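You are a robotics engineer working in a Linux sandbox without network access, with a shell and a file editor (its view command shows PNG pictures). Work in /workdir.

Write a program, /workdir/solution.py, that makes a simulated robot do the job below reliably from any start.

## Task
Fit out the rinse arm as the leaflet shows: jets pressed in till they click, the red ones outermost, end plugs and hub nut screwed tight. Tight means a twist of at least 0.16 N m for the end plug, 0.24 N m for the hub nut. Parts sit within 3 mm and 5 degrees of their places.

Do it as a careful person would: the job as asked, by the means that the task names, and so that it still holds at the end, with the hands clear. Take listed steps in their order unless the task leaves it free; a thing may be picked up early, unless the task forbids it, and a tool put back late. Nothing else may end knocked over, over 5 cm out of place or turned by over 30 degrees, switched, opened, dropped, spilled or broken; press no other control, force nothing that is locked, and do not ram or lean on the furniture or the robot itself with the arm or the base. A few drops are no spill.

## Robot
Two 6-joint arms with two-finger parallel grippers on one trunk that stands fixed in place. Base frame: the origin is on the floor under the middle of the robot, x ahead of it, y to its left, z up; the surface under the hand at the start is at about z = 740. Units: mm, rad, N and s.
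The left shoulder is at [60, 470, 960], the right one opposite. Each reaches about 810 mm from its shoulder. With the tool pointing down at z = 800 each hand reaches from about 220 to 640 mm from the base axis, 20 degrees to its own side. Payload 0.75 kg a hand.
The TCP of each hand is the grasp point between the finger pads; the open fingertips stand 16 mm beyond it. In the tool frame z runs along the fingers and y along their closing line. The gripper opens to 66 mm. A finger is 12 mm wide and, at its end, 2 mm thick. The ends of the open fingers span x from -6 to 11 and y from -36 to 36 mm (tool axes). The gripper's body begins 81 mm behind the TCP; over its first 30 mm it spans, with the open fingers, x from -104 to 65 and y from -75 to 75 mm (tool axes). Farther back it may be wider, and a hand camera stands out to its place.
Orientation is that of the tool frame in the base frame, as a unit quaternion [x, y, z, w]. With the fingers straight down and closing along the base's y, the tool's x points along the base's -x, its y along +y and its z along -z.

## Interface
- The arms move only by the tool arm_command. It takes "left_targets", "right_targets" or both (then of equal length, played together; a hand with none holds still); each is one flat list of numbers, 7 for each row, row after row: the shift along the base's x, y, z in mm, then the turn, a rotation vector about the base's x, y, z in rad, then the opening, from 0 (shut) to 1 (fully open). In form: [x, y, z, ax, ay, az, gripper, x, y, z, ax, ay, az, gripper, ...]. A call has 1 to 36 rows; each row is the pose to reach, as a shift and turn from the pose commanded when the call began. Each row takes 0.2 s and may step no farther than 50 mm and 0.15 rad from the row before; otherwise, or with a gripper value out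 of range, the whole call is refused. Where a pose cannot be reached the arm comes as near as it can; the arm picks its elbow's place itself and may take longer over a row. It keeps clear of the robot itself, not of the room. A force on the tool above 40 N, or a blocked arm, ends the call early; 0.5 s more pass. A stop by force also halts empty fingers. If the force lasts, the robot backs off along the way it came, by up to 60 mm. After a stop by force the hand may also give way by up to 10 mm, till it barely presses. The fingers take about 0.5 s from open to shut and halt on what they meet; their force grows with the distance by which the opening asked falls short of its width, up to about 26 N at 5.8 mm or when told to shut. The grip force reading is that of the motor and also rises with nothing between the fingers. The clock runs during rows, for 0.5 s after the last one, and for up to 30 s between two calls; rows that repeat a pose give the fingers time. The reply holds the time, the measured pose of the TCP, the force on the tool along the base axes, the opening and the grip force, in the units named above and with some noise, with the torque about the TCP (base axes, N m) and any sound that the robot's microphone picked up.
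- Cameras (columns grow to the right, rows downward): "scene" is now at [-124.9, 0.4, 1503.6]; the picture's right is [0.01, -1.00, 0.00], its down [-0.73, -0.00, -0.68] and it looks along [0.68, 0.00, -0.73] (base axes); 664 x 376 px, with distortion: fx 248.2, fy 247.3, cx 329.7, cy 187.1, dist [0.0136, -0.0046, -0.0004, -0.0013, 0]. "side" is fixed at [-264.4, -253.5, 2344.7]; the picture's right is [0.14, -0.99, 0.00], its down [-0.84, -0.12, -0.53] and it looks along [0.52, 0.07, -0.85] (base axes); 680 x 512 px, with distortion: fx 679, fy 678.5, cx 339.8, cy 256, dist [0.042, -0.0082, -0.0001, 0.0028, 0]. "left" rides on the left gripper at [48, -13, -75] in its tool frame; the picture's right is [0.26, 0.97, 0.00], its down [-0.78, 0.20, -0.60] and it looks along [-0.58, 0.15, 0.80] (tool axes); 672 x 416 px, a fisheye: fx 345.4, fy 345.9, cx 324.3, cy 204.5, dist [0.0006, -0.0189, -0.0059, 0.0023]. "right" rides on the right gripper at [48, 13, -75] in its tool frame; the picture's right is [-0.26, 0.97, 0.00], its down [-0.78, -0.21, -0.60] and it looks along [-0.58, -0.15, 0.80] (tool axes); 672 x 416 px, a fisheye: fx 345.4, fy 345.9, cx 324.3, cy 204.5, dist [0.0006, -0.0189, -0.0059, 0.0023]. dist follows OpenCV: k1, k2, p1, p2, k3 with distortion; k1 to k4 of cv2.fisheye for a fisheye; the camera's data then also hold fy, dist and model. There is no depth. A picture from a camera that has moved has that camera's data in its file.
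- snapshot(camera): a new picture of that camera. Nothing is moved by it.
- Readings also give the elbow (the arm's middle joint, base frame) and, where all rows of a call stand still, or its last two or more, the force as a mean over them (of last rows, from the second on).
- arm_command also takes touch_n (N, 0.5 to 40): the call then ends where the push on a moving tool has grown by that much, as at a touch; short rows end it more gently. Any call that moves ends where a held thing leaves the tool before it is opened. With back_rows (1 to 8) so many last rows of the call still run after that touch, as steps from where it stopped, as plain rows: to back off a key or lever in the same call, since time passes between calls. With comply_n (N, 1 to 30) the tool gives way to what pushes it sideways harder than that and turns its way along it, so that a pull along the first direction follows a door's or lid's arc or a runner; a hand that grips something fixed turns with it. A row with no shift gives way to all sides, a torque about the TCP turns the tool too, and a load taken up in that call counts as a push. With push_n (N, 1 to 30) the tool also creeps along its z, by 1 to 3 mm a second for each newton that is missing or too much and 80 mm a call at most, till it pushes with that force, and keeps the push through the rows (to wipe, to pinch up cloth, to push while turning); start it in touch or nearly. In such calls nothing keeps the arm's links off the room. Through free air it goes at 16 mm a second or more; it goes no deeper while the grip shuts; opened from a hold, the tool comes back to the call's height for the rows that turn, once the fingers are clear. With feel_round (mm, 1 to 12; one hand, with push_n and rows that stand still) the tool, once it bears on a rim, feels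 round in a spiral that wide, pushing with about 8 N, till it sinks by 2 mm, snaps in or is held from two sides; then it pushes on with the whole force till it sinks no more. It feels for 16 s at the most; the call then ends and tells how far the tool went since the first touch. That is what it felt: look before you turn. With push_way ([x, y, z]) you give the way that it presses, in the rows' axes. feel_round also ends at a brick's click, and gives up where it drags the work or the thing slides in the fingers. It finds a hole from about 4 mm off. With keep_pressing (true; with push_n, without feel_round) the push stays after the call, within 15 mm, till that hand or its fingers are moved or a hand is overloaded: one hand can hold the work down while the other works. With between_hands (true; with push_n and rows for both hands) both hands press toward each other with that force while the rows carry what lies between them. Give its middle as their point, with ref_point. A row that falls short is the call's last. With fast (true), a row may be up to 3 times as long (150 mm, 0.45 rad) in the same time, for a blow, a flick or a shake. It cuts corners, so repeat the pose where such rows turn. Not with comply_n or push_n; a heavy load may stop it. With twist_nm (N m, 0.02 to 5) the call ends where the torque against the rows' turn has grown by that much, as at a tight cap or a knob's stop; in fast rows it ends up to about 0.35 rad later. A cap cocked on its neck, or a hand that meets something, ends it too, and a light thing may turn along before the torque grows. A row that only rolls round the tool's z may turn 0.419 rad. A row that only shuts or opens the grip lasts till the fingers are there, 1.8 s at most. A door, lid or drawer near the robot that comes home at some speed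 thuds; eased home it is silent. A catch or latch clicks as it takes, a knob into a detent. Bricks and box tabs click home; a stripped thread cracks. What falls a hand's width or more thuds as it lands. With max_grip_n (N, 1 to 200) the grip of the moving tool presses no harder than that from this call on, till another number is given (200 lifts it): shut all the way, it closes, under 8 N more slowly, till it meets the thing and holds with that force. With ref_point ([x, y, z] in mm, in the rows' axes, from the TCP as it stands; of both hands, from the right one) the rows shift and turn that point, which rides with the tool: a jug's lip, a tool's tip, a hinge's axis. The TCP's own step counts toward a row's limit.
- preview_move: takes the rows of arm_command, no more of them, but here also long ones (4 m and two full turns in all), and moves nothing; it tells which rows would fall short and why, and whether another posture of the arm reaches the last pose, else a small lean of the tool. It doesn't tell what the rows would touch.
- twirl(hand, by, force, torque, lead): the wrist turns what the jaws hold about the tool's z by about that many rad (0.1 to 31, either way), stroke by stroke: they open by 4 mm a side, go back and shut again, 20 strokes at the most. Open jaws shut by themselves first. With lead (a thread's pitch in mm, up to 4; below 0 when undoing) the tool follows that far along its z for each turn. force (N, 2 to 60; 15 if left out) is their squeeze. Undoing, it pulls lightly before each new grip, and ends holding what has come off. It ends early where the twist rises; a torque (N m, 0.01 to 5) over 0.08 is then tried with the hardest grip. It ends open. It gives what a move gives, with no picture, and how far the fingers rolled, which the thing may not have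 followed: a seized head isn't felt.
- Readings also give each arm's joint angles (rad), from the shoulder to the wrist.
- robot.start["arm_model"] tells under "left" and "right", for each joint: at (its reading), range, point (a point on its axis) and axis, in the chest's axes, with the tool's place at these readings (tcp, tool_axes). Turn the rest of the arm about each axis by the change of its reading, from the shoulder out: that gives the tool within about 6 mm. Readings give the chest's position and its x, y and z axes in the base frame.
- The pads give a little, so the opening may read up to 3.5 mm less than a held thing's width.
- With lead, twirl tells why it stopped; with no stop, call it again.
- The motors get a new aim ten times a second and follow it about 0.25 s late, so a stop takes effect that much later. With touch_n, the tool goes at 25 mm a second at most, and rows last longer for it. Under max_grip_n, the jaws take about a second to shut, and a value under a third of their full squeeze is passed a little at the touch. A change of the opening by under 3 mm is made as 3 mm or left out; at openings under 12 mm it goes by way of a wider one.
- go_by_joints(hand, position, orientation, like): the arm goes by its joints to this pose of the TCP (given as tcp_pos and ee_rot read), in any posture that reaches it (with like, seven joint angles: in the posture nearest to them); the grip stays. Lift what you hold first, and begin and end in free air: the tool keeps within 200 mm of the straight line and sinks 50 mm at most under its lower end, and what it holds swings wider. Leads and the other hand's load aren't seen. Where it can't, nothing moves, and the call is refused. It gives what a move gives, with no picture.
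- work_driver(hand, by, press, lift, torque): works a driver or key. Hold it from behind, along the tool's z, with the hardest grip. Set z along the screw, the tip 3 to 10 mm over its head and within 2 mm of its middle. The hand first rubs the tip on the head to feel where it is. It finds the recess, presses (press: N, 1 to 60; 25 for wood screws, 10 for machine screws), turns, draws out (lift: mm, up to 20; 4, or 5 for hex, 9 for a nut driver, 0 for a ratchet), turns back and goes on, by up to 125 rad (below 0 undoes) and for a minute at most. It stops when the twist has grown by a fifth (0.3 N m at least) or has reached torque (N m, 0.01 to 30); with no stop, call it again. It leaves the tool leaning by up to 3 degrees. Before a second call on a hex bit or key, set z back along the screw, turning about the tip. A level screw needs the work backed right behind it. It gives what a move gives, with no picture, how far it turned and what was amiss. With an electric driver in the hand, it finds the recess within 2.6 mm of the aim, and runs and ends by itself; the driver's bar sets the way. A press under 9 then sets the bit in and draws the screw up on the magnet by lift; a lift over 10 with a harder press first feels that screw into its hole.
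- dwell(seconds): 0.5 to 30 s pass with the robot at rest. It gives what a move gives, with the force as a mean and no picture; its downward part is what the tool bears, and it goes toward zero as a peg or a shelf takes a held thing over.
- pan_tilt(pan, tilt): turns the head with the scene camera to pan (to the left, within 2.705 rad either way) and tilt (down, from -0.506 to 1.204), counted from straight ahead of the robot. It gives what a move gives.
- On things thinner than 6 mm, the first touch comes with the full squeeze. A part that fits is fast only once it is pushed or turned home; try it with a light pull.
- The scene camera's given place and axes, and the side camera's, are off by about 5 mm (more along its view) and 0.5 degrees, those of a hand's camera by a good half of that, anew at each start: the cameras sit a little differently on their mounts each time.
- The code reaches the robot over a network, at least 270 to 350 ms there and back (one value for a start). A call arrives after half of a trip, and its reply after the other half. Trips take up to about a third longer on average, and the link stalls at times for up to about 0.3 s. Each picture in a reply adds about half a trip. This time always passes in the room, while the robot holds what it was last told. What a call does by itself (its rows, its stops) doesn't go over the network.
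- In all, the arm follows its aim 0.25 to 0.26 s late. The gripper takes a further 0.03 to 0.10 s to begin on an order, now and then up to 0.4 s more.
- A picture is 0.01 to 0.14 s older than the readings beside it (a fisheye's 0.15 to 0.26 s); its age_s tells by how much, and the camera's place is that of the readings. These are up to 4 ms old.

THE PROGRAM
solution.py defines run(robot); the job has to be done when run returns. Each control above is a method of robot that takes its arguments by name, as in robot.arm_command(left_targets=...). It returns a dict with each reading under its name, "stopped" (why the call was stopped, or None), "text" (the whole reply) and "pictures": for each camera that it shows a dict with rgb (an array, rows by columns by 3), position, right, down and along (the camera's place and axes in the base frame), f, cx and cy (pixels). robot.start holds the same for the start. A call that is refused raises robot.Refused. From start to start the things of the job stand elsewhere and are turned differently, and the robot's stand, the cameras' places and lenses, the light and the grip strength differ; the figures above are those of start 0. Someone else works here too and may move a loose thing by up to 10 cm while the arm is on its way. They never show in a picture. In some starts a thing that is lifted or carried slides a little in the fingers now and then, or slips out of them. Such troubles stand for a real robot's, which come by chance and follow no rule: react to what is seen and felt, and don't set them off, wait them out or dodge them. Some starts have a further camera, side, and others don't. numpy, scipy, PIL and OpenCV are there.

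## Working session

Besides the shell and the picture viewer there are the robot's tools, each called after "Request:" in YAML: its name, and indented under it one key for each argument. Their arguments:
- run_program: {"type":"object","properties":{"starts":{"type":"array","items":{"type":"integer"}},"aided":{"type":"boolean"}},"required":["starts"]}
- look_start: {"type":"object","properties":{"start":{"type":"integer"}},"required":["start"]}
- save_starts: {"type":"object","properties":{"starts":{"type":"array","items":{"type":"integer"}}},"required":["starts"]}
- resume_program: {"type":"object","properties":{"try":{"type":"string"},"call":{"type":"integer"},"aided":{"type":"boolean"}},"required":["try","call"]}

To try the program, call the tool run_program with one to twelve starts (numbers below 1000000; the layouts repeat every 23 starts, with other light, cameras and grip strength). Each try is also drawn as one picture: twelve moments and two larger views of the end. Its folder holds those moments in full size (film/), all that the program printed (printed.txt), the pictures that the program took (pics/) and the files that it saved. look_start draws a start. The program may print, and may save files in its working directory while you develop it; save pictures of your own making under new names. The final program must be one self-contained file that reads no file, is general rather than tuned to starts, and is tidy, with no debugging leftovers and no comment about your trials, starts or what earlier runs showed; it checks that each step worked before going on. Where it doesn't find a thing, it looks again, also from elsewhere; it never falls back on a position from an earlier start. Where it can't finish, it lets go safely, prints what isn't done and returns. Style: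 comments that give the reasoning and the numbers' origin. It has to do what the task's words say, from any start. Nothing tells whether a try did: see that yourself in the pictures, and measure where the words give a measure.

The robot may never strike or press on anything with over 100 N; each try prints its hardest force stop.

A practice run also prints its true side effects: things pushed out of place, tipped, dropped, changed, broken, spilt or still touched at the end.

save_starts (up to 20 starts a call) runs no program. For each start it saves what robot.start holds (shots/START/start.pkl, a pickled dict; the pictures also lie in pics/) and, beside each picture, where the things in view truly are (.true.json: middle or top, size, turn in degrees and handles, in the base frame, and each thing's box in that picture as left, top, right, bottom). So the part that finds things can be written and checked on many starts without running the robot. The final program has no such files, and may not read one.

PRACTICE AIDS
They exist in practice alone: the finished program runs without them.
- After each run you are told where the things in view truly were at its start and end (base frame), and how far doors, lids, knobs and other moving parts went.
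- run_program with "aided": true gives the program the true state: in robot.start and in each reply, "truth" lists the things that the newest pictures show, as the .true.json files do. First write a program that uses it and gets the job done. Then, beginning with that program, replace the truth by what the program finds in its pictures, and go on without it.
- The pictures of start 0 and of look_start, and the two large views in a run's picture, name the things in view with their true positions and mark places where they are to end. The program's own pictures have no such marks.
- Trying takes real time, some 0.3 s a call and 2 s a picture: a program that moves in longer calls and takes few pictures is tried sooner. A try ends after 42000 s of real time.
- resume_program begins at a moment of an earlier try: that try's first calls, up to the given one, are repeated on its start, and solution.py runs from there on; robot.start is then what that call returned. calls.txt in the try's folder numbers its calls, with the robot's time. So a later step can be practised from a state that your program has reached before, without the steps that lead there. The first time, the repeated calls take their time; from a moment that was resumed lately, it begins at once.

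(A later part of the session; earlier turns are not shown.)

```bash
cd /workdir; cat src/3_vision.py
```

```text
# ----------------------------------------------------------------------------
# Pictures
# ----------------------------------------------------------------------------

class Picture:
    """A hand camera's picture, with the arm's readings that go with it."""

    def __init__(self, data, side, joints, gap):
        self.side, self.joints, self.fingers = side, joints, finger_shape(gap)
        self.rgb = np.asarray(data["rgb"], np.float32)
        self.size = np.array(self.rgb.shape[1::-1])
        self.focal = np.array([data["f"], data["fy"]])
        self.centre = np.array([data["cx"], data["cy"]])
        self.dist = data["dist"]
        # Colours are logs of red over green, blue over green and green.  Taking the
        # green table top as their zero removes the light's tint and level.
        red, green, blue = np.log(cv2.GaussianBlur(self.rgb, (0, 0), 0.8) + 4).transpose(2, 0, 1)
        self.colours = np.dstack([red - green, blue - green, green])
        greenish = (self.colours[..., :2].max(2) < -0.1) & (self.rgb[..., 1] > 60)
        if greenish.any():
            self.colours -= np.median(self.colours[greenish], axis=0)
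        self.table = (np.abs(self.colours[..., :2]).max(2) < 0.11) & (self.colours[..., 2] > -0.75)
        self.likenesses = {None: np.zeros_like(green)}

    def likeness(self, kind):
        """For each pixel, near 1 if it has the kind's colour and near 0 if not."""
        if kind not in self.likenesses:
            distance = (((self.colours - kind.colour) / kind.spread) ** 2).sum(2)
            self.likenesses[kind] = np.float32(1 / (1 + distance ** 3))
        return self.likenesses[kind]

    def stretch(self, angle):
        k, square = self.dist, angle * angle
        return 1 + square * (k[0] + square * (k[1] + square * (k[2] + square * k[3])))

    def project(self, points):
        """Pixels of points in the camera's frame (the fisheye model of OpenCV)."""
        off_axis = np.maximum(np.hypot(points[..., 0], points[..., 1]), 1e-9)
        angle = np.arctan2(off_axis, points[..., 2])
        scale = angle * self.stretch(np.minimum(angle, 1.2)) / off_axis
        return points[..., :2] * scale[..., None] * self.focal + self.centre

    def rays(self, pixels):
        flat = (np.asarray(pixels, float) - self.centre) / self.focal
        angle = bent = np.linalg.norm(flat, axis=-1, keepdims=True)
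        for _ in range(6):
            angle = bent / self.stretch(np.minimum(angle, 1.2))
        return np.concatenate([unit(flat) * np.sin(angle), np.cos(angle)], -1)

    def shows(self, pixels, border=6):
        # Beyond 1.02 focal lengths from the middle lie the lens's black corners.
        inside = ((pixels > border) & (pixels < self.size - 1 - border)).all(-1)
        return inside & (np.linalg.norm((pixels - self.centre) / self.focal, axis=-1) < 1.02)

    def across(self, image, pixels, normals, steps):
        """The image's values at these distances along the normals."""
        places = np.float32(pixels[:, None] + steps[:, None] * normals[:, None])
        return cv2.remap(image, places, None, cv2.INTER_CUBIC, borderMode=cv2.BORDER_REPLICATE)

    def outline(self, edges, view):
        """Pixels, outward normals and lengths in pixels of edge pieces."""
        pixels = self.project(carry(view, edges[:, :3]))
        along = 10 * (self.project(carry(view, edges[:, :3] + 0.1 * edges[:, 3:6])) - pixels)
        normals = unit(along[:, ::-1] * (-1, 1))
        outward = self.project(carry(view, edges[:, :3] + 0.1 * edges[:, 6:9])) - pixels
        normals[(normals * outward).sum(1) < 0] *= -1
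        return pixels, normals, np.linalg.norm(along, axis=1)

    def find_edges(self, pixels, normals, inside, kind, reach):
        """Offset along each normal to the likeliest edge nearby, and whether there is one."""
        steps = np.arange(-reach - 1, reach + 1.01, 0.25)
        slope = 4 * ndimage.gaussian_filter1d(self.across(self.rgb, pixels, normals, steps),
                                              2.5, axis=1, order=1, mode="nearest")
        strength = np.where(inside[:, None] == DARK, np.maximum(slope.sum(2), 0) / np.sqrt(3),
                            np.linalg.norm(slope, axis=2))
        peaks = np.zeros_like(strength)
        middle = strength[:, 3:-3]
        peaks[:, 3:-3] = middle * (middle >= strength[:, 2:-4]) * (middle >= strength[:, 4:-2])
        inner, outer = (self.across(self.likeness(kind), pixels, normals, steps + away)
                        for away in (-2.5, 2.5))
        fitting = np.where(inside[:, None] == OWN_COLOUR, 0.2 + np.maximum(inner - outer, 0), 1)
        merit = np.sqrt(peaks) * fitting * np.exp(-(steps / reach) ** 2)
        rows, best = np.arange(len(pixels)), merit.argmax(1).clip(1, len(steps) - 2)
        before, at, after = (strength[rows, best + k] for k in (-1, 0, 1))
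        vertex = 0.5 * (before - after) / np.minimum(before - 2 * at + after, -1e-6)
        # Grain alone gives slopes of up to about 6 grey levels a pixel.
        return steps[best] + 0.25 * vertex.clip(-1, 1), peaks[rows, best] > 8


class Body:
    """A shape at a pose in the frame "table", "bar" or "tool".

    slack holds how far its pose may be off: three shifts and three turns.  After a
    fit, support is the share of its visible edges that the picture bears out, and
    seen is their length in pixels.
    """

    def __init__(self, shape, frame, at=None, slack=(0,) * 6):
        self.shape, self.frame = shape, frame
        self.at = np.eye(4) if at is None else at
        self.slack = np.array(slack, float)
        self.support = self.seen = 0.0
        self.doubt = self.slack


# ----------------------------------------------------------------------------
# What is known of the robot's errors and of the rinse arm's place
# ----------------------------------------------------------------------------

class Estimate:
    """A Kalman filter fed with the edges in the hand cameras' pictures.

    For each arm it holds the joints' offsets (6), the camera's offset on its mount
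    (6) and a rest that is valid only near the pose of the last picture (6); then
    the rinse arm's x, y, z and yaw.  The spreads are those that the task gives.
    """

    FIRST = {"left": 0, "right": 18}
    REST = np.array([1.0] * 3 + [0.004] * 3)

    def __init__(self):
        self.reset()

    def reset(self):
        arm = np.r_[0.02, 0.02, 0.02, 0.05, 0.04, 0.04, [3.0] * 3, [0.004] * 3, self.REST]
        self.state = np.zeros(40)
        self.state[38] = 740 + BAR_ABOVE_TABLE
        self.covariance = np.diag(np.r_[arm, arm, 50, 50, 4, 0.3] ** 2)
        self.anchor = {side: np.eye(4) for side in SHOULDER}
        self.bar_known = False

    def save(self):
        return self.state.copy(), self.covariance.copy()

    def restore(self, saved):
        self.state, self.covariance = (array.copy() for array in saved)

    def part(self, side, state=None):
        state = self.state if state is None else state
        return state[self.FIRST[side]:self.FIRST[side] + 18].reshape(3, 6)

    def nearness(self, side, tool):
        """How much of the rest still holds at a pose: it fades over about 150 mm."""
        anchor = self.anchor[side]
        moved = np.r_[tool[:3, 3] - anchor[:3, 3], 140 * (tool - anchor)[:3, :3].ravel()]
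        return np.exp(-0.5 * (moved @ moved) / 150 ** 2)

    def tool(self, side, joints, state=None):
        """Where the tool truly is at these joint readings."""
        offsets, _, rest = self.part(side, state)
        tool = chain(side, joints + offsets)[0]
        rest = rest * self.nearness(side, tool)
        return nudged(tool, rest[:3], rest[3:])

    def joints(self, side, tool):
        """The joint readings at which the tool truly has this pose."""
        offsets, _, rest = self.part(side)
        rest = rest * self.nearness(side, tool)
        return solve_joints(side, nudged(tool, -rest[:3], -rest[3:])) - offsets

    def frame(self, name, state=None):
        """The frame "bar", or "table": the same one lowered to the table's top."""
        x, y, z, yaw = (self.state if state is None else state)[36:]
        return pose([x, y, z - BAR_ABOVE_TABLE * (name == "table")], turn([0, 0, yaw]))

    def views(self, picture, state=None):
        """Each frame's pose in the camera's frame."""
        error = self.part(picture.side, state)[1]
        tool = inverse(nudged(camera_mount(picture.side), error[:3], error[3:]))
        base = tool @ inverse(self.tool(picture.side, picture.joints, state))
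        return {"tool": tool, "base": base, "bar": base @ self.frame("bar", state),
                "table": base @ self.frame("table", state)}

    def arrive(self, picture):
        """Carry the rest over to the pose of a new picture."""
        side = picture.side
        tool = self.tool(side, picture.joints)
        keep = self.nearness(side, tool)
        rest = self.FIRST[side] + np.arange(12, 18)
        self.state[rest] *= keep
        self.covariance[rest] *= keep
        self.covariance[:, rest] *= keep
        self.covariance[rest, rest] += (1.03 - keep ** 2) * self.REST ** 2
        # The rinse arm lies loose in its cradle, with about a millimetre of play.
        self.covariance[[36, 37, 39], [36, 37, 39]] += np.array([0.2, 0.2, 0.001]) ** 2
        self.anchor[side] = tool

    def visible_edges(self, picture, bodies, others=()):
        """For each body, the edge pieces that are in the picture and not hidden."""
        frames = self.views(picture)
        views = [frames[body.frame] @ body.at for body in [*bodies, *others]]
        blinds = [(body.shape, inverse(view)) for body, view in zip([*bodies, *others], views)]
        blinds.append((picture.fingers, inverse(frames["tool"])))
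        result = []
        for body, view in zip(bodies, views):
            edges = body.shape.edges(inverse(view)[:3, 3])
            edges = edges[picture.shows(picture.project(carry(view, edges[:, :3])))]
            for shape, back in blinds:
                if body.shape is not picture.fingers or shape is not picture.fingers:
                    edges = edges[~shape.hides(back[:3, 3], carry(back @ view, edges[:, :3]))]
            result.append(edges)
        return result

    def adjust(self, picture, bodies, match, reaches, learn=True):
        """Gauss-Newton fit of the state and the bodies' free poses to a picture.

        match(reach) gives, for each body, points on it, the pixels where they are
        seen, the normals along which that is known, and weights.  Without learn,
        only the bodies are moved.
        """
        first = self.FIRST[picture.side]
        free = np.r_[first:first + 18, 36:40] if learn else np.zeros(0, int)
        slack = np.concatenate([body.slack for body in bodies])
        loose = np.flatnonzero(slack)
        start, placed = self.state.copy(), [body.at for body in bodies]
        prior = np.diag(np.r_[np.zeros(len(free)), slack[loose] ** 2])
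        prior[:len(free), :len(free)] = self.covariance[np.ix_(free, free)]
        information, scale = np.linalg.inv(prior), np.sqrt(np.diag(prior))

        def unpack(change):
            state, moves = start.copy(), np.zeros(len(slack))
            state[free] += change[:len(free)]
            moves[loose] = change[len(free):]
            return state, [nudged(at, m[:3], m[3:]) for at, m in zip(placed, moves.reshape(-1, 6))]

        def residuals(change, matches):
            state, poses = unpack(change)
            frames = self.views(picture, state)
            return np.concatenate([
                ((picture.project(carry(frames[body.frame] @ at, points)) - pixels) * normals).sum(1)
                for body, at, (points, pixels, normals, _) in zip(bodies, poses, matches)])

        change, hessian = np.zeros(len(scale)), information
        for reach in reaches:
            matches = match(reach)
            miss = residuals(change, matches)
            slopes = np.column_stack([(residuals(change + step, matches) - miss) / step.sum()
                                      for step in np.diag(1e-3 * scale)])
            # Cauchy weights, so that edges of other things pull only a little.
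            step = np.zeros(len(scale))
            for _ in range(3):
                weights = np.concatenate([m[3] for m in matches])
                weights = weights / (1 + ((miss + slopes @ step) / (0.3 * reach)) ** 2)
                hessian = information + slopes.T @ (slopes * weights[:, None])
                step = -np.linalg.solve(hessian, information @ change + slopes.T @ (weights * miss))
            change = change + step
            self.state, poses = unpack(change)
            for body, at in zip(bodies, poses):
                body.at = at
        posterior = np.linalg.inv(hessian)
        slack[loose] = np.sqrt(np.diag(posterior))[len(free):]
        for body, doubt in zip(bodies, slack.reshape(-1, 6)):
            body.doubt = doubt
        if learn:
            # The other arm's errors follow through their correlation with these.
            count = len(free)
            gain = self.covariance[:, free] @ information[:count, :count]
            self.state = start + gain @ change[:count]
            self.covariance += gain @ (posterior - prior)[:count, :count] @ gain.T
            self.covariance = (self.covariance + self.covariance.T) / 2

    def fit(self, picture, bodies, reaches=(6, 4, 3, 2, 1.5), learn=True, others=()):
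        """Fit the bodies' edges to the picture, looking ever less far for them.

        The others only hide what lies behind them.
        """
        def match(reach):
            frames, matches = self.views(picture), []
            for body, edges in zip(bodies, self.visible_edges(picture, bodies, others)):
                pixels, normals, lengths = picture.outline(edges, frames[body.frame] @ body.at)
                offsets, found = np.zeros(0), np.zeros(0, bool)
                if len(edges):
                    offsets, found = picture.find_edges(
                        pixels, normals, edges[:, 9], body.shape.kind, reach)
                body.seen = lengths.sum()
                body.support = lengths[found & (np.abs(offsets) < 1)].sum() / max(body.seen, 1)
                # An edge is good to about 0.5 px, with errors alike over some 12 px.
                matches.append((edges[:, :3], pixels + offsets[:, None] * normals, normals,
                                found * np.minimum(lengths, 12) / 12 / 0.5 ** 2))
            return matches

        self.adjust(picture, bodies, match, reaches, learn)
        match(2)

    def search(self, picture, body, starts, others=()):
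        """Fit one body from each of these poses on, till a fit is convincing; keep the best."""
        best = -1, body.at
        for body.at in starts:
            self.fit(picture, [body], (8, 4, 2), learn=False, others=others)
            merit = body.support * min(body.seen / 100, 1)
            if merit > best[0] + 0.03:
                best = merit, body.at
            if merit > 0.82:
                break
        body.at = best[1]


def on_plane(picture, view, pixels, height):
    """Where the sight lines of pixels meet a level plane of the viewed frame."""
    back = inverse(view)
    rays = picture.rays(pixels) @ back[:3, :3].T
    return back[:3, 3] + rays * (back[2, 3] - height) / np.maximum(-rays[..., 2:], 1e-3)


def blobs(mask):
    """Centre, area and the pixels of a band around it, for each patch of a mask."""
    _, labels, stats, centres = cv2.connectedComponentsWithStats(mask.astype(np.uint8))
    for label in 1 + np.flatnonzero(stats[1:, 4] >= 8):
        x, y, width, height, area = stats[label]
        x0, y0 = max(x - 8, 0), max(y - 8, 0)
        away = ndimage.distance_transform_edt(labels[y0:y + height + 8, x0:x + width + 8] != label)
        rows, columns = np.nonzero((away > 3) & (away <= 6))
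        yield centres[label], area, (rows + y0, columns + x0)


def hole_pairings(estimate, picture):
    """Ways to pair dark spots with the bar's holes, best first; no calibration is needed.

    Any two spots may be any two holes.  That fixes a line and a scale on the table,
    and a pairing is the better the more spots it puts on holes.
    """
    level = picture.rgb.max(2)
    around = cv2.morphologyEx(level, cv2.MORPH_CLOSE, np.ones((45, 45), np.uint8))
    view, pixels, spots = estimate.views(picture)["base"], [], []
    for centre, area, band in blobs(level < 0.55 * around):
        spot = on_plane(picture, view, centre, estimate.state[38])
        rim = picture.project(carry(view, spot + ring(5, 0))).astype(np.float32)
        on_grey = np.median(picture.likeness(COVER)[band]) > 0.3  # the bar has the cover's colour
        if on_grey and 0.25 < area / max(cv2.contourArea(rim), 1) < 2.6:
            pixels.append(centre)
            spots.append(spot)
    pixels, spots = np.reshape(pixels, (-1, 2)), np.reshape(spots, (-1, 3))
    holes, pairings = np.array(HOLES, float), {}
    for a, b in zip(*np.nonzero(spots[:, None, 1] < spots[None, :, 1] - 25)):
        for i, j in zip(*np.triu_indices(len(holes), 1)):
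            along = (spots[b] - spots[a]) / (holes[j] - holes[i])
            if abs(np.linalg.norm(along) - 1) < 0.2:
                centre = spots[a] - holes[i] * along
                apart = np.linalg.norm(centre + holes[:, None, None] * along - spots, axis=2)
                hits = np.flatnonzero(apart.min(1) < 6)
                if len(hits) >= 3:
                    pairings[(*hits, *apart.argmin(1)[hits])] = (
                        (1 - (apart.min(1)[hits] / 9) ** 2).sum(), holes[hits],
                        pixels[apart.argmin(1)[hits]], centre, np.arctan2(-along[0], along[1]))
    return [pairing[1:] for pairing in sorted(pairings.values(), key=lambda p: -p[0])]


def lock_on_bar(estimate, picture, first):
    """Fit the rinse arm from its holes on.  Its edges tell if the pairing was right.

    The holes are nearly evenly spaced, so a camera's first lock has to show much of
    the bar, and later ones must lie within half a spacing of what is expected.
    """
    before, bar = estimate.save(), Body(bar_shape(()), "bar")
    for holes, pixels, centre, yaw in hole_pairings(estimate, picture)[:8]:
        if not estimate.bar_known:
            estimate.state[[36, 37, 39]] = centre[0], centre[1], yaw
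        elif np.linalg.norm(centre[:2] - estimate.state[36:38]) > (70 if first else 20):
            continue
        points = np.repeat(holes[:, None] * (0, 1, 0), 2, axis=0)
        matches = [(points, np.repeat(pixels, 2, axis=0), np.tile(np.eye(2), (len(holes), 1)),
                    np.full(len(points), 1 / 2.0 ** 2))]
        estimate.adjust(picture, [Body(Shape(), "bar")], lambda _: matches, (200, 60, 15))
        estimate.fit(picture, [bar], (4, 3, 2, 1.5))
        dbg("   lock", bar.support, round(bar.seen))  #D
        if bar.support > 0.7 and bar.seen > (550 if first else 200):
            estimate.bar_known = True
            return True
        estimate.restore(before)
    return False


def spot_parts(estimate, picture, kinds):
    """Kinds and rough places (table frame) of the patches that look like whole parts."""
    frames = estimate.views(picture)
    hand = inverse(frames["tool"])
    for kind in kinds:
        mask = ndimage.binary_fill_holes(ndimage.binary_opening(picture.likeness(kind) > 0.5))
        for centre, area, band in blobs(mask):
            # A part with a stem sits in a white rack, or stands on its stem on the table.
            racked = bool(kind.stem) and picture.table[band].mean() < 0.8
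            rest = RACK_TOP if racked else kind.stem
            place = on_plane(picture, frames["table"], centre, rest + kind.height / 2)
            place[2] = rest
            corners = np.vstack(kind.seated.corners) + place
            outline = picture.project(carry(frames["table"], corners)).astype(np.float32)
            expected = cv2.contourArea(cv2.convexHull(outline))
            behind_finger = picture.fingers.hides(hand[:3, 3], carry(hand @ frames["table"], [place]))
            ground = picture.table[band] | racked & (picture.colours[band][:, 2] > 0)
            if (0.55 < area / max(expected, 1) < 1.5 and expected > 40 and ground.mean() > 0.6
                    and picture.shows(outline, 0).all() and not behind_finger[0]):
                yield kind, place
```

```bash
cd /workdir; cat src/4_arm.py src/5_stance.py
```

```text
# ----------------------------------------------------------------------------
# Moving a soft arm
# ----------------------------------------------------------------------------

FULL_OPENING = 66.0
# Torque for each radian that a joint's command lies beyond the joint, in N m.
STIFFNESS = np.array([260.0, 260, 320, 16, 70, 8])


def sag_and_friction(side, q):
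    """Where a joint rests, relative to its command, and the half width of its dead band.

    Both grow with the weight on the joint; the factors were fitted to joint readings.
    """
    tool, axes, points = chain(side, q)
    masses = [((points[1] + points[2]) / 2, 0.8, 1), ((points[2] + points[3]) / 2, 0.9, 2),
              (points[3] + 80 * tool[:3, 2], 0.9, 5)]
    load = sum(9.81e-3 * mass * (np.arange(6) <= last) * (axes * np.cross(UP, at - points)).sum(1)
               for at, mass, last in masses)
    sag = np.array([0, 2.55 * load[1], 1.55 * load[2], 0, 2 + 6 * load[4], 0])
    return sag / 1000, np.array([2.2, 3 + 1.42 * abs(load[1]), 6, 3, 4, 2]) / 1000


def span(start, end):
    """Length of a move in mm; turns count as in a row's limits (50 mm or 0.15 rad)."""
    return max(np.linalg.norm(end[:3, 3] - start[:3, 3]),
               333 * np.linalg.norm(turn_between(start, end)))


def blend(start, end, share):
    return nudged(start, share * (end[:3, 3] - start[:3, 3]), share * turn_between(start, end))


def eased(length, pace):
    """Shares of a move that starts and ends gently, with at most pace mm to a row."""
    count = 1 + int(1.5 * length / pace + 0.9)
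    shares = np.arange(1, count + 1) / count
    return shares ** 2 * (3 - 2 * shares)


def straight(start, end, pace):
    return [blend(start, end, share) for share in eased(span(start, end), pace)]


def swung(side, start, end, pace):
    """A move that is straight in the joints, so the wrist never passes its singularity.

    It is lifted where it would sink under the straight line.
    """
    first, last = solve_joints(side, start), solve_joints(side, end)
    tools = []
    for share in eased(max(span(start, end), 200 * np.abs(last - first).max()), pace):
        tool = chain(side, first + share * (last - first))[0]
        height = start[2, 3] + share * (end[2, 3] - start[2, 3])
        tools.append(raised(tool, max(height - tool[2, 3], 0)))
    return tools


class Trouble(Exception):
    """A step did not go as planned."""


class Arm:
    """One arm, moved to true poses: its errors, sag and friction are allowed for."""

    def __init__(self, robot, estimate, side):
        self.robot, self.estimate, self.side = robot, estimate, side
        self.read(robot.start)
        self.command = self.reported
        self.opening = self.gap
        self.drag = np.zeros(6)
        self.command_known = self.clicked = False

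    def read(self, reply):
        def reading(name):
            return np.array(reply[f"{self.side}_{name}"], float)

        self.reply = reply
        self.reported = pose(reading("tcp_pos"), Rotation.from_quat(reading("ee_rot")).as_matrix())
        self.gap, self.force = float(reading("finger_gap")), reading("force")
        self.torque = reading("ft_torque")
        # The joint readings come in steps of 0.1 degrees; the TCP's are finer.
        q = np.delete(reading("joint angles"), 2) * JOINT_SIGNS[self.side]
        rough = chain(self.side, q)[0]
        miss = np.r_[self.reported[:3, 3] - rough[:3, 3], turn_between(rough, self.reported)]
        noise = np.array([0.1] * 3 + [0.001] * 3)
        system = np.vstack([jacobian(self.side, q) / noise[:, None], np.eye(6) / 0.0006])
        self.joints = q + np.linalg.lstsq(system, np.r_[miss / noise, np.zeros(6)], rcond=None)[0]

    @property
    def tool(self):
        return self.estimate.tool(self.side, self.joints)

    def ask(self, control, **arguments):
        try:
            return getattr(self.robot, control)(**arguments)
        except self.robot.Refused as refusal:
            raise Trouble(f"{control} was refused: {refusal}") from refusal

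    def picture(self):
        data = self.ask("snapshot", camera=self.side)["pictures"][self.side]
        picture = Picture(data, self.side, self.joints, self.gap)
        self.estimate.arrive(picture)
        return picture

    def jump(self, tool):
        """Go through free air by the joints, which also makes the commanded pose known."""
        q = self.estimate.joints(self.side, tool)
        command = chain(self.side, q - sag_and_friction(self.side, q)[0])[0]
        self.read(self.ask(
            "go_by_joints", hand=self.side, position=command[:3, 3].tolist(),
            orientation=Rotation.from_matrix(command[:3, :3]).as_quat().tolist(),
            like=np.insert(q * JOINT_SIGNS[self.side], 2, 0).tolist()))
        self.command, self.command_known, self.drag = command, True, np.zeros(6)

    def play(self, commands, **options):
        """Send commanded poses as rows."""
        commands = [blend(a, b, share) for a, b in zip([self.command, *commands], commands)
                    for share in np.linspace(0, 1, 2 + int(span(a, b) / 48))[1:]]
        for first in range(0, len(commands), 36):
            rows = [np.r_[command[:3, 3] - self.command[:3, 3], turn_between(self.command, command),
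                          np.clip(self.opening / FULL_OPENING, 0, 1)]
                    for command in commands[first:first + 36]]
            targets = {f"{self.side}_targets": np.concatenate(rows).tolist()}
            self.read(self.ask("arm_command", **targets, **options))
            self.command = commands[first + len(rows) - 1]
            self.clicked |= "heard: snap" in self.reply["text"]
            if "out of reach" in self.reply["text"]:
                self.command_known = False
            if "commanded pose is now the measured" in self.reply["text"]:
                sag = sag_and_friction(self.side, self.joints)[0]
                self.command = chain(self.side, self.joints - sag)[0]
                self.command_known, self.drag = False, np.zeros(6)
            if self.reply["stopped"]:
                raise Trouble(self.reply["stopped"])

    def follow(self, tools, push=0, point=(0, 0, 0), hold=2):
        """Pass through true poses, bearing down at a point (tool frame) with push newtons."""
        commands, before = [], self.joints
        for tool in tools:
            q = self.estimate.joints(self.side, tool)
            spring = -jacobian(self.side, q, carry(tool, point))[2] * push / 1000 / STIFFNESS
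            self.drag = np.clip(self.drag + (q - before) / 0.0003, -1, 1)
            sag, friction = sag_and_friction(self.side, q)
            commands.append(chain(self.side, q - sag + friction * self.drag + spring)[0])
            before = q
        self.play(commands + commands[-1:] * hold)

    def move(self, goal, pace=32):
        self.follow(straight(self.tool, goal, pace))

    def travel(self, goal, level):
        """Up to a level that clears everything on the table, across, and down to goal."""
        if np.linalg.norm(wrist_offset(self.side, goal)) > 603:
            raise Trouble("a pose is out of reach")
        up, over = (raised(tool, max(level - tool[2, 3], 0)) for tool in (self.tool, goal))
        if not self.command_known:
            self.move(up)
            self.jump(up)
        self.follow(straight(self.tool, up, 40) + swung(self.side, up, over, 40)
                    + straight(over, goal, 30))

    def press(self, tool, point, forces):
        """Bear straight down at a point (tool frame), with each of the forces for a row.

        Each joint is commanded beyond its place by just its share of the load, so the
        tool neither leans nor slides aside.
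        """
        q = self.estimate.joints(self.side, tool)
        sag, friction = sag_and_friction(self.side, q)
        spring = -jacobian(self.side, q, carry(tool, point))[2] / 1000 / STIFFNESS
        self.play([chain(self.side, q - sag + force * spring
                         + friction * np.clip(force * spring / 0.002, -1, 1))[0]
                   for force in [*forces, forces[-1], forces[-1]]])

    def steer(self, point, target, gain=0.7):
        """One step of feedback for a point (tool frame); the height is only lowered.

        The wrist, which sticks least, makes the sideways part and the shoulder the
        height.  The other joints keep their commands, so friction holds them.
        """
        at = carry(self.tool, point)
        slopes, miss = jacobian(self.side, self.joints, at)[:3], (target - at) * (gain, gain, 1)
        step = np.zeros(6)
        step[1] = max(np.linalg.solve(slopes[:, [1, 3, 4]], miss)[0], 0)
        step[3:5] = np.linalg.solve(slopes[:2, 3:5], (miss - slopes @ step)[:2])
        goal = chain(self.side, solve_joints(self.side, self.command) + step)[0]
        self.play(straight(self.command, goal, 4) + [goal])

    def approach(self, goal, point, tolerance):
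        """Come down to a pose in free air, with a point (tool frame) right on its mark.

        Each new command leaves the joints up to a millimetre off at random, while
        going on downward keeps their friction one-sided.
        """
        target = carry(goal, point)
        self.move(raised(goal, 7), pace=10)
        self.steer(point, target + 3 * UP)
        for _ in range(6):
            self.steer(point, target)
            miss = carry(self.tool, point) - target
            if np.hypot(*miss[:2]) < tolerance and miss[2] < 1:
                break
        return miss

    def relax(self):
        """Take all push off the tool where it stands."""
        self.drag = np.zeros(6)
        sag = sag_and_friction(self.side, self.joints)[0]
        self.play(straight(self.command, chain(self.side, self.joints - sag)[0], 12))

    def grip(self, opening, force=200, rows=3):
        self.opening = opening
        self.play([self.command] * rows, max_grip_n=force)


# ----------------------------------------------------------------------------
# Choosing how to hold the hand
# ----------------------------------------------------------------------------

PINCH = np.array([5.0, 0, 16])  # the middle of the fingertips in the tool's frame
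PITCHES = np.radians(np.arange(10, 51, 4))
YAW_STEP = np.radians(5)


def pinch(place, yaw, pitch):
    """The tool's pose with the fingertips (12 mm wide) reaching down to place."""
    axes = tool_axes(yaw, pitch)
    return pose(place + 6 * np.sin(pitch) * UP - axes @ PINCH, axes)


def hand_points(gap):
    """Points all over the fingers, the rail, the camera and the motor (tool frame)."""
    solids = finger_shape(gap).corners + [
        box((-25, 25), (-75, 75), (-115, -85)), box((40, 65), (-28, 28), (-98, -72)),
        box((-107, -55), (-35, 35), (-150, -107))]
    shares = np.linspace(0, 1, 7)[:, None, None, None]
    points = np.vstack([(c + shares * (c[:, None] - c)).reshape(-1, 3) for c in solids])
    return points[np.unique(np.round(points / 5), axis=0, return_index=True)[1]]


def clearance(points, posts):
    """Least distance of points from upright posts (rows of x, y, radius and top)."""
    points = points[points[:, 2] < posts[:, 3].max(initial=0) + 10, None]
    beside = np.linalg.norm(points[..., :2] - posts[:, :2], axis=2) - posts[:, 2]
    return np.maximum(beside, points[..., 2] - posts[:, 3]).min(initial=10)


def strain(side, tool):
    """Cost of a posture; a part of it is 1 well before the posture becomes impossible.

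    The arm is straight at a reach of 606 mm and its shoulder ends at 1.22 rad.  The
    wrist is singular where its middle joint is 0, and the joints beside that one end
    at 3.05 rad.
    """
    q = solve_joints(side, tool)
    reach = np.linalg.norm(wrist_offset(side, tool))
    excess = [(reach - 540) / 70, (reach - 578) / 10, (260 - reach) / 30, (q[1] - 1.13) / 0.04,
              (0.5 - q[4]) / 0.2, (q[4] - 1.8) / 0.2, (abs(q[3]) - 1.5) / 0.8, (abs(q[5]) - 2) / 0.5]
    return (np.maximum(excess, 0) ** 2).sum()


class Site:
    """Where the fingertips are to be, how far apart, among which posts, and how far
    the hand is to turn about them there."""

    def __init__(self, place, gap, posts, sweep=0.0):
        self.place, self.points, self.sweep = place, hand_points(gap), sweep
        near = np.linalg.norm(posts[:, :2] - place[:2], axis=1) < 170 + posts[:, 2]
        self.posts = posts[near & (posts[:, 3] > place[2])]

    def best_yaw(self, side, pitch):
        """The least cost at this pitch, and the yaw at which a clockwise sweep begins."""
        x, y, _ = self.place - SHOULDER[side]
        aside = YAW_STEP * np.arange(-22, 23)
        tools = [pinch(self.place, np.arctan2(y, x) + angle, pitch) for angle in aside]
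        room = np.array([clearance(carry(tool, self.points), self.posts) for tool in tools])
        costs = [strain(side, tool) for tool in tools] + 0.2 * aside ** 2 + ((10 - room) / 5) ** 2
        costs = ndimage.maximum_filter1d(costs, 1 + round(self.sweep / YAW_STEP),
                                         mode="constant", cval=np.inf)
        return costs.min(), np.arctan2(y, x) + aside[costs.argmin()] + self.sweep / 2


class Stance:
    """The best way for one arm to work at some sites in turn.

    A part keeps its lean in the fingers, so one pitch has to serve at all of them.
    At about 25 degrees the camera sees both a part's top and its stem.
    """

    def __init__(self, side, sites, pitches=PITCHES):
        self.side, self.cost = side, np.inf
        for pitch in pitches:
            costs, yaws = zip(*(site.best_yaw(side, pitch) for site in sites))
            cost = sum(costs) + 4 * (pitch - np.radians(25)) ** 2
            if cost < self.cost:
                self.cost, self.pitch, self.yaws = cost, pitch, yaws
```

```bash
cd /workdir; sed -n 1,300p src/6_job.py
```

```text
# ----------------------------------------------------------------------------
# The job
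# ----------------------------------------------------------------------------

class Way:
    """How a kind of part is fitted.  Heights are those of its origin over the bar.

    It first touches its hole or the spindle at mouth, slides freely down to rest, and
    is pressed or screwed from there to home.  It is held with the fingertips at tip
    over its origin and squeeze newtons, pushed in that grip with up to push newtons,
    and then pressed on its top with the fingertips press_gap apart.
    """

    def __init__(self, mouth, rest, home, tip=2, squeeze=200, push=0, press_gap=0, twist=0):
        self.mouth, self.rest, self.home, self.tip = mouth, rest, home, tip
        self.squeeze, self.push, self.press_gap, self.twist = squeeze, push, press_gap, twist


WAYS = {
    BUSH: Way(SPINDLE_TOP, 8, 1, tip=6, press_gap=15.5),
    # The rubber seal gives about 1 mm for each newton, so it is held lightly.
    SEAL: Way(21, 19.6, HUB_TOP, tip=1, squeeze=8, push=12, press_gap=33),
    COVER: Way(SPINDLE_TOP, 21, 21, tip=1, press_gap=30),
    NUT: Way(SPINDLE_TOP, 37.3, 29, tip=4, twist=0.24),
    BLUE: Way(7.8, 0.5, 0, push=28),
    RED: Way(7.8, 0.5, 0, push=28),
    PLUG: Way(8, 5, 0, tip=2.5, twist=0.16),
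}
# The leaflet's order, with each part's place along the bar.
STEPS = ([(kind, 0) for kind in (BUSH, SEAL, COVER, NUT)] + [(BLUE, y) for y in BLUE_HOLES]
         + [(RED, y) for y in RED_HOLES] + [(PLUG, y) for y in PLUG_HOLES])
THREAD_PITCH = 1.5
# A stroke of 90 degrees brings the fingers back onto flats of the eight-sided nut.
STROKE = np.radians(np.linspace(0, 90, 13))
FEASIBLE = 6  # a stance that costs more than this is out of reach or touches something

# Views of the rinse arm from three sides for each hand: the place along the bar that
# the fingers point at, yaw and pitch in degrees, and the distance.
BAR_VIEWS = {"right": [(-60, 70, 25, 100), (40, 20, 40, 110), (-120, -30, 15, 100)],
             "left": [(130, -25, 35, 230), (135, -5, 40, 110), (150, -70, 45, 100)]}
# Overviews of the table: distance from the shoulder, bearing inward and pitch in degrees.
LOOKOUTS = [[(450, 35, 15), (430, 0, 5), (290, 35, -10), (420, 60, 0)],
            [(300, 5, -10), (300, 60, -10), (520, 20, 15), (400, -25, 0), (520, 55, 15)]]


def lookout(side, distance, bearing, pitch):
    yaw = np.radians(bearing) * -np.sign(SHOULDER[side][1])
    return pose(SHOULDER[side] + distance * heading(yaw), tool_axes(yaw, np.radians(pitch)))


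def around(middle, first, second, count):
    """Poses on a grid spanned by two steps, those nearest to its middle first."""
    steps = np.arange(-count, count + 1.0)
    shifts = [i * np.array(first) + j * np.array(second) for i in steps for j in steps]
    return [nudged(middle, shift) for shift in sorted(shifts, key=np.linalg.norm)]


def standing(kind, place):
    return Body(kind.seated, "table", pose(place), (5, 5, 0.3, 0, 0, 0))


def opening_for(kind, margin=9):
    return min(2 * (kind.radius + margin), FULL_OPENING)


class Job:
    def __init__(self, robot):
        self.estimate = Estimate()
        self.arms = {side: Arm(robot, self.estimate, side) for side in SHOULDER}
        self.arm = self.arms["left"]
        self.todo, self.trouble = list(STEPS), None
        self.loose, self.fitted, self.held = [], [], None
        self.overviews, self.calibrated = [], False

    # -- Places ---------------------------------------------------------------

    def on_bar(self, y, z=0.0):
        return carry(self.estimate.frame("bar"), [0, y, z])

    def where(self, body):
        frame = self.arm.tool if body.frame == "tool" else self.estimate.frame(body.frame)
        return carry(frame, body.at[:3, 3])

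    def bar_bodies(self, *covered):
        filled = [round(body.at[1, 3]) for body in self.fitted] + list(covered)
        return [Body(bar_shape(filled), "bar"), *self.fitted]

    def posts(self, without=None):
        """All that stands on the table, as upright posts (x, y, radius, top)."""
        bar, table = self.on_bar(0)[2], self.estimate.frame("table")[2, 3]
        posts = [(*self.on_bar(y)[:2], 40, bar) for y in range(-200, 201, 20)]
        posts += [(*self.on_bar(0)[:2], 27, bar + HUB_TOP)]
        for body in self.loose + self.fitted:
            kind, (x, y, z) = body.shape.kind, self.where(body)
            if body is not without and not (body.frame == "bar" and without == round(body.at[1, 3])):
                posts.append((x, y, kind.radius, z + kind.height))
            if body.frame == "table" and body.at[2, 3] > RACK_TOP - 4:
                posts.append((x, y, 38, table + RACK_TOP))
        return np.array(posts)

    def side_for(self, y):
        return min(SHOULDER, key=lambda side: np.linalg.norm(self.on_bar(y) - SHOULDER[side]))

    def travel(self, goal):
        # At this level a held part passes some 30 mm over the spindle.
        self.arm.travel(goal, self.on_bar(0, SPINDLE_TOP + 62)[2])

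    def park(self):
        self.travel(pose(SHOULDER[self.arm.side] + (270, 0, 0), tool_axes(0, 0)))

    def use(self, side):
        """Only one arm is over the work at a time."""
        if side != self.arm.side:
            self.park()
            self.arm = self.arms[side]

    # -- Finding things -------------------------------------------------------

    def calibrate(self):
        """Learn the arms' and their cameras' errors from the fingers and the rinse arm."""
        def locks_from(tool, first):
            self.travel(tool)
            picture = self.arm.picture()
            self.estimate.fit(picture, [Body(picture.fingers, "tool")], (20, 14, 8, 4, 2))
            ok = lock_on_bar(self.estimate, picture, first); show(self, picture, self.bar_bodies(), "cal", ok, self.estimate.state[36:])  #D
            return ok  #D
            return lock_on_bar(self.estimate, picture, first)

        self.estimate.reset()
        for side, views in BAR_VIEWS.items():
            self.use(side)
            if not self.estimate.bar_known and not any(
                    locks_from(lookout(side, *view), True) for view in sum(LOOKOUTS, [])):
                raise Trouble("the rinse arm is not to be seen")
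            locks = int(side == "right")
            for y, yaw, pitch, distance in views:
                axes = tool_axes(np.radians(yaw), np.radians(pitch))
                locks += locks_from(pose(self.on_bar(y) - distance * axes[:, 2], axes), locks == 0)
            if locks < 2:
                raise Trouble(f"the {side} camera does not make out the rinse arm")
        self.calibrated = True

    def notice(self, picture):
        """Add the parts that a picture shows to the loose ones."""
        for kind, place in spot_parts(self.estimate, picture, {kind for kind, _ in self.todo}):
            body = standing(kind, place)
            self.estimate.fit(picture, [body], (3, 2, 1.5), learn=False)
            place = self.where(body)
            on_rinse_arm = (np.abs(body.at[:2, 3]) < (40, 235)).all()
            reachable = min(np.linalg.norm(place - at) for at in SHOULDER.values()) < 810
            rivals = [b for b in self.loose if np.linalg.norm((self.where(b) - place)[:2]) < 20]
            if body.support < 0.9 and reachable: dbg("   spot", kind.name, place, body.support, round(body.seen), on_rinse_arm, len(rivals))  #D
            if (body.support > 0.75 and reachable and not on_rinse_arm
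                    and all(b.support ** 4 * b.seen < body.support ** 4 * body.seen for b in rivals)):
                self.loose = [b for b in self.loose if b not in rivals] + [body]

    def survey(self):
        """Look the table over afresh, from more and more places till all parts are seen."""
        self.loose, self.overviews = [], []
        sides = sorted(SHOULDER, key=lambda side: side != self.arm.side)
        for views in LOOKOUTS:
            for side in sides:
                self.use(side)
                for view in views:
                    self.travel(lookout(side, *view))
                    picture = self.arm.picture()
                    self.estimate.fit(picture, self.bar_bodies(), (4, 3, 2, 1.5))
                    self.overviews.append((picture, self.estimate.views(picture)["base"]))
                    self.notice(picture)
                    show(self, picture, self.loose + self.bar_bodies(), "survey")  #D
                    seen = [body.shape.kind for body in self.loose]
                    wanted = [kind for kind, _ in self.todo]
                    if all(seen.count(kind) >= wanted.count(kind) for kind in wanted):
                        return

    def find(self, kind):
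        if not any(body.shape.kind is kind for body in self.loose):
            self.survey()
        parts = [body for body in self.loose if body.shape.kind is kind]
        if not parts:
            raise Trouble(f"no {kind.name} is to be seen")
        return parts

    def refit(self, body, starts, others=()):
        """Fit a body that has about one of these poses to a new picture."""
        picture = self.arm.picture()
        before = self.estimate.save()
        was = body.at[:3, 3]  #D
        self.estimate.search(picture, body, starts, others)
        self.estimate.fit(picture, [body, *others])
        show(self, picture, [body, *others], "held" if body is self.held else body.frame, "moved", body.at[:3, 3] - was)  #D
        if body.support < 0.5 or body.seen < 60:
            self.estimate.restore(before)
            raise Trouble(f"the {body.shape.kind.name} is not where it was thought to be")

    def refit_held(self, *others):
        if self.held.shape.kind is SEAL:
            # It is as wide as the gap, less what the pads give, or has sprung back round.
            width = (self.arm.gap + 1.2) / (2 * SEAL.radius)
            self.held.at[:3, 1] = unit(self.held.at[:3, 1]) * (1 if width > 0.96 else width)
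        self.refit(self.held, around(self.held.at, (3, 0, 0), (0, 0, 3), 3), others)

    def measure(self, kind, y, likely):
        """The height of the part that stands at this place on the bar, at its highest side."""
        way = WAYS[kind]
        heights = sorted(np.arange(way.home, way.mouth, 2.5), key=lambda z: abs(z - likely))
        starts = [pose([0, y, z]) for z in [likely, *heights]]
        if kind is SEAL:
            # It may hang on the bush's edge with its other side on the hub, 0.3 rad aslant.
            starts += [pose([0, y, 15], turn(slant)) for slant in ring(0.3, 0, 12)]
        body = Body(kind.seated, "bar", starts[0], (1, 1, 2, 0.02, 0.02, 0))
        self.refit(body, starts, self.bar_bodies(y))
        if np.hypot(body.at[0, 3], body.at[1, 3] - y) > 2.5 or body.at[2, 3] < way.home - 2:
            raise Trouble(f"the {kind.name} is not on its place")
        return body.at[2, 3] + kind.radius * max(np.hypot(*body.at[:2, 2]) - 0.04, 0)

    # -- Picking and setting down ---------------------------------------------

    def site(self, kind, place, without=None, sweep=0.0):
        return Site(place + WAYS[kind].tip * UP, opening_for(kind), self.posts(without), sweep)

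    def seat_site(self, kind, y):
        way = WAYS[kind]
        place = self.on_bar(y, way.home if way.twist else way.rest)
        site = self.site(kind, place, without=y, sweep=STROKE[-1] * bool(way.twist))
        site.points = hand_points(opening_for(kind, 5))
        return site

    def holds(self, kind):
        # The pads give by up to 3.5 mm, and the seal by some 7 mm more.
        return -11 < self.arm.gap - 2 * kind.radius < 2

    def pick(self, part, yaw, pitch):
        arm, kind = self.arm, part.shape.kind

        def grasp():
            return pinch(self.where(part) + WAYS[kind].tip * UP, yaw, pitch)

        self.loose = [body for body in self.loose if body is not part]
        arm.opening = opening_for(kind)
        self.travel(raised(grasp(), 80))
        # Seen from a little behind, the part lies clear of the fingers.
        for back, count in ((60, 3), (28, 1)):
            arm.move(nudged(grasp(), back * (0.6 * UP - 0.5 * grasp()[:3, 2])), pace=20)
            self.refit(part, around(part.at, (5, 0, 0), (0, 5, 0), count))
        miss = arm.approach(raised(grasp(), 0.7), PINCH, 1)
        dbg("   approach", miss)  #D
        self.refit(part, [part.at])
        # Closing fingers centre the part between them.
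        at = inverse(arm.tool) @ pose(self.where(part), turn([0, 0, yaw]))
        at[1, 3] = 0
        # They stop just short first, so as not to jolt the part and its rack.
        arm.grip(2 * kind.radius + 4, rows=1)
        arm.grip(0, WAYS[kind].squeeze, rows=5)
        dbg("   gap", arm.gap)  #D
        if not self.holds(kind):
            raise Trouble(f"the fingers missed the {kind.name}")
        self.held = Body(kind.whole, "tool", at, (2, 1, 2, 0.03, 0.08, 0.03))
        arm.move(raised(grasp(), 12), pace=6)
        arm.move(raised(grasp(), 60), pace=20)
        self.refit_held()

    def held_pitch(self):
        """The pitch at which the held part is upright, as it leans in the fingers now."""
        return np.arctan2(-self.held.at[0, 2], -self.held.at[2, 2])

    def holding_at(self, place, yaw):
        """The tool's pose that puts the held part upright at place."""
        axes = tool_axes(yaw, self.held_pitch())
        axes = turn(np.cross(axes @ self.held.at[:3, 2], UP)) @ axes
        return pose(place - axes @ self.held.at[:3, 3], axes)

    def descend(self, target):
        """Lower the held part to target in steps of 2 mm, or till it bears on something.

        The soft arm presses with about 1.3 N for each millimetre that it lags, and a
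        part stays put in the fingers up to about 5 N.
        """
        lag = 0
        while lag < 3.5 and (height := self.where(self.held)[2]) > target[2]:
            self.arm.steer(self.held.at[:3, 3], np.r_[target[:2], height - 2], 0.5)
            lag = max(lag + 2 - height + self.where(self.held)[2], 0)

    def release(self, kind):
        self.arm.relax()
        self.arm.grip(opening_for(kind, 5))
        self.held = None

    def set_down(self, spot, yaw):
        kind = self.held.shape.kind
        spot = spot + kind.stem * UP
        self.travel(self.holding_at(spot + 30 * UP, yaw))
        self.refit_held()
        self.arm.move(self.holding_at(spot + 12 * UP, yaw), pace=8)
        self.descend(spot - 2 * UP)
        place = carry(inverse(self.estimate.frame("table")), self.where(self.held))
        self.release(kind)
        self.arm.move(raised(self.arm.tool, 40), pace=12)
        self.loose.append(standing(kind, [*place[:2], kind.stem]))
        return self.loose[-1]
```

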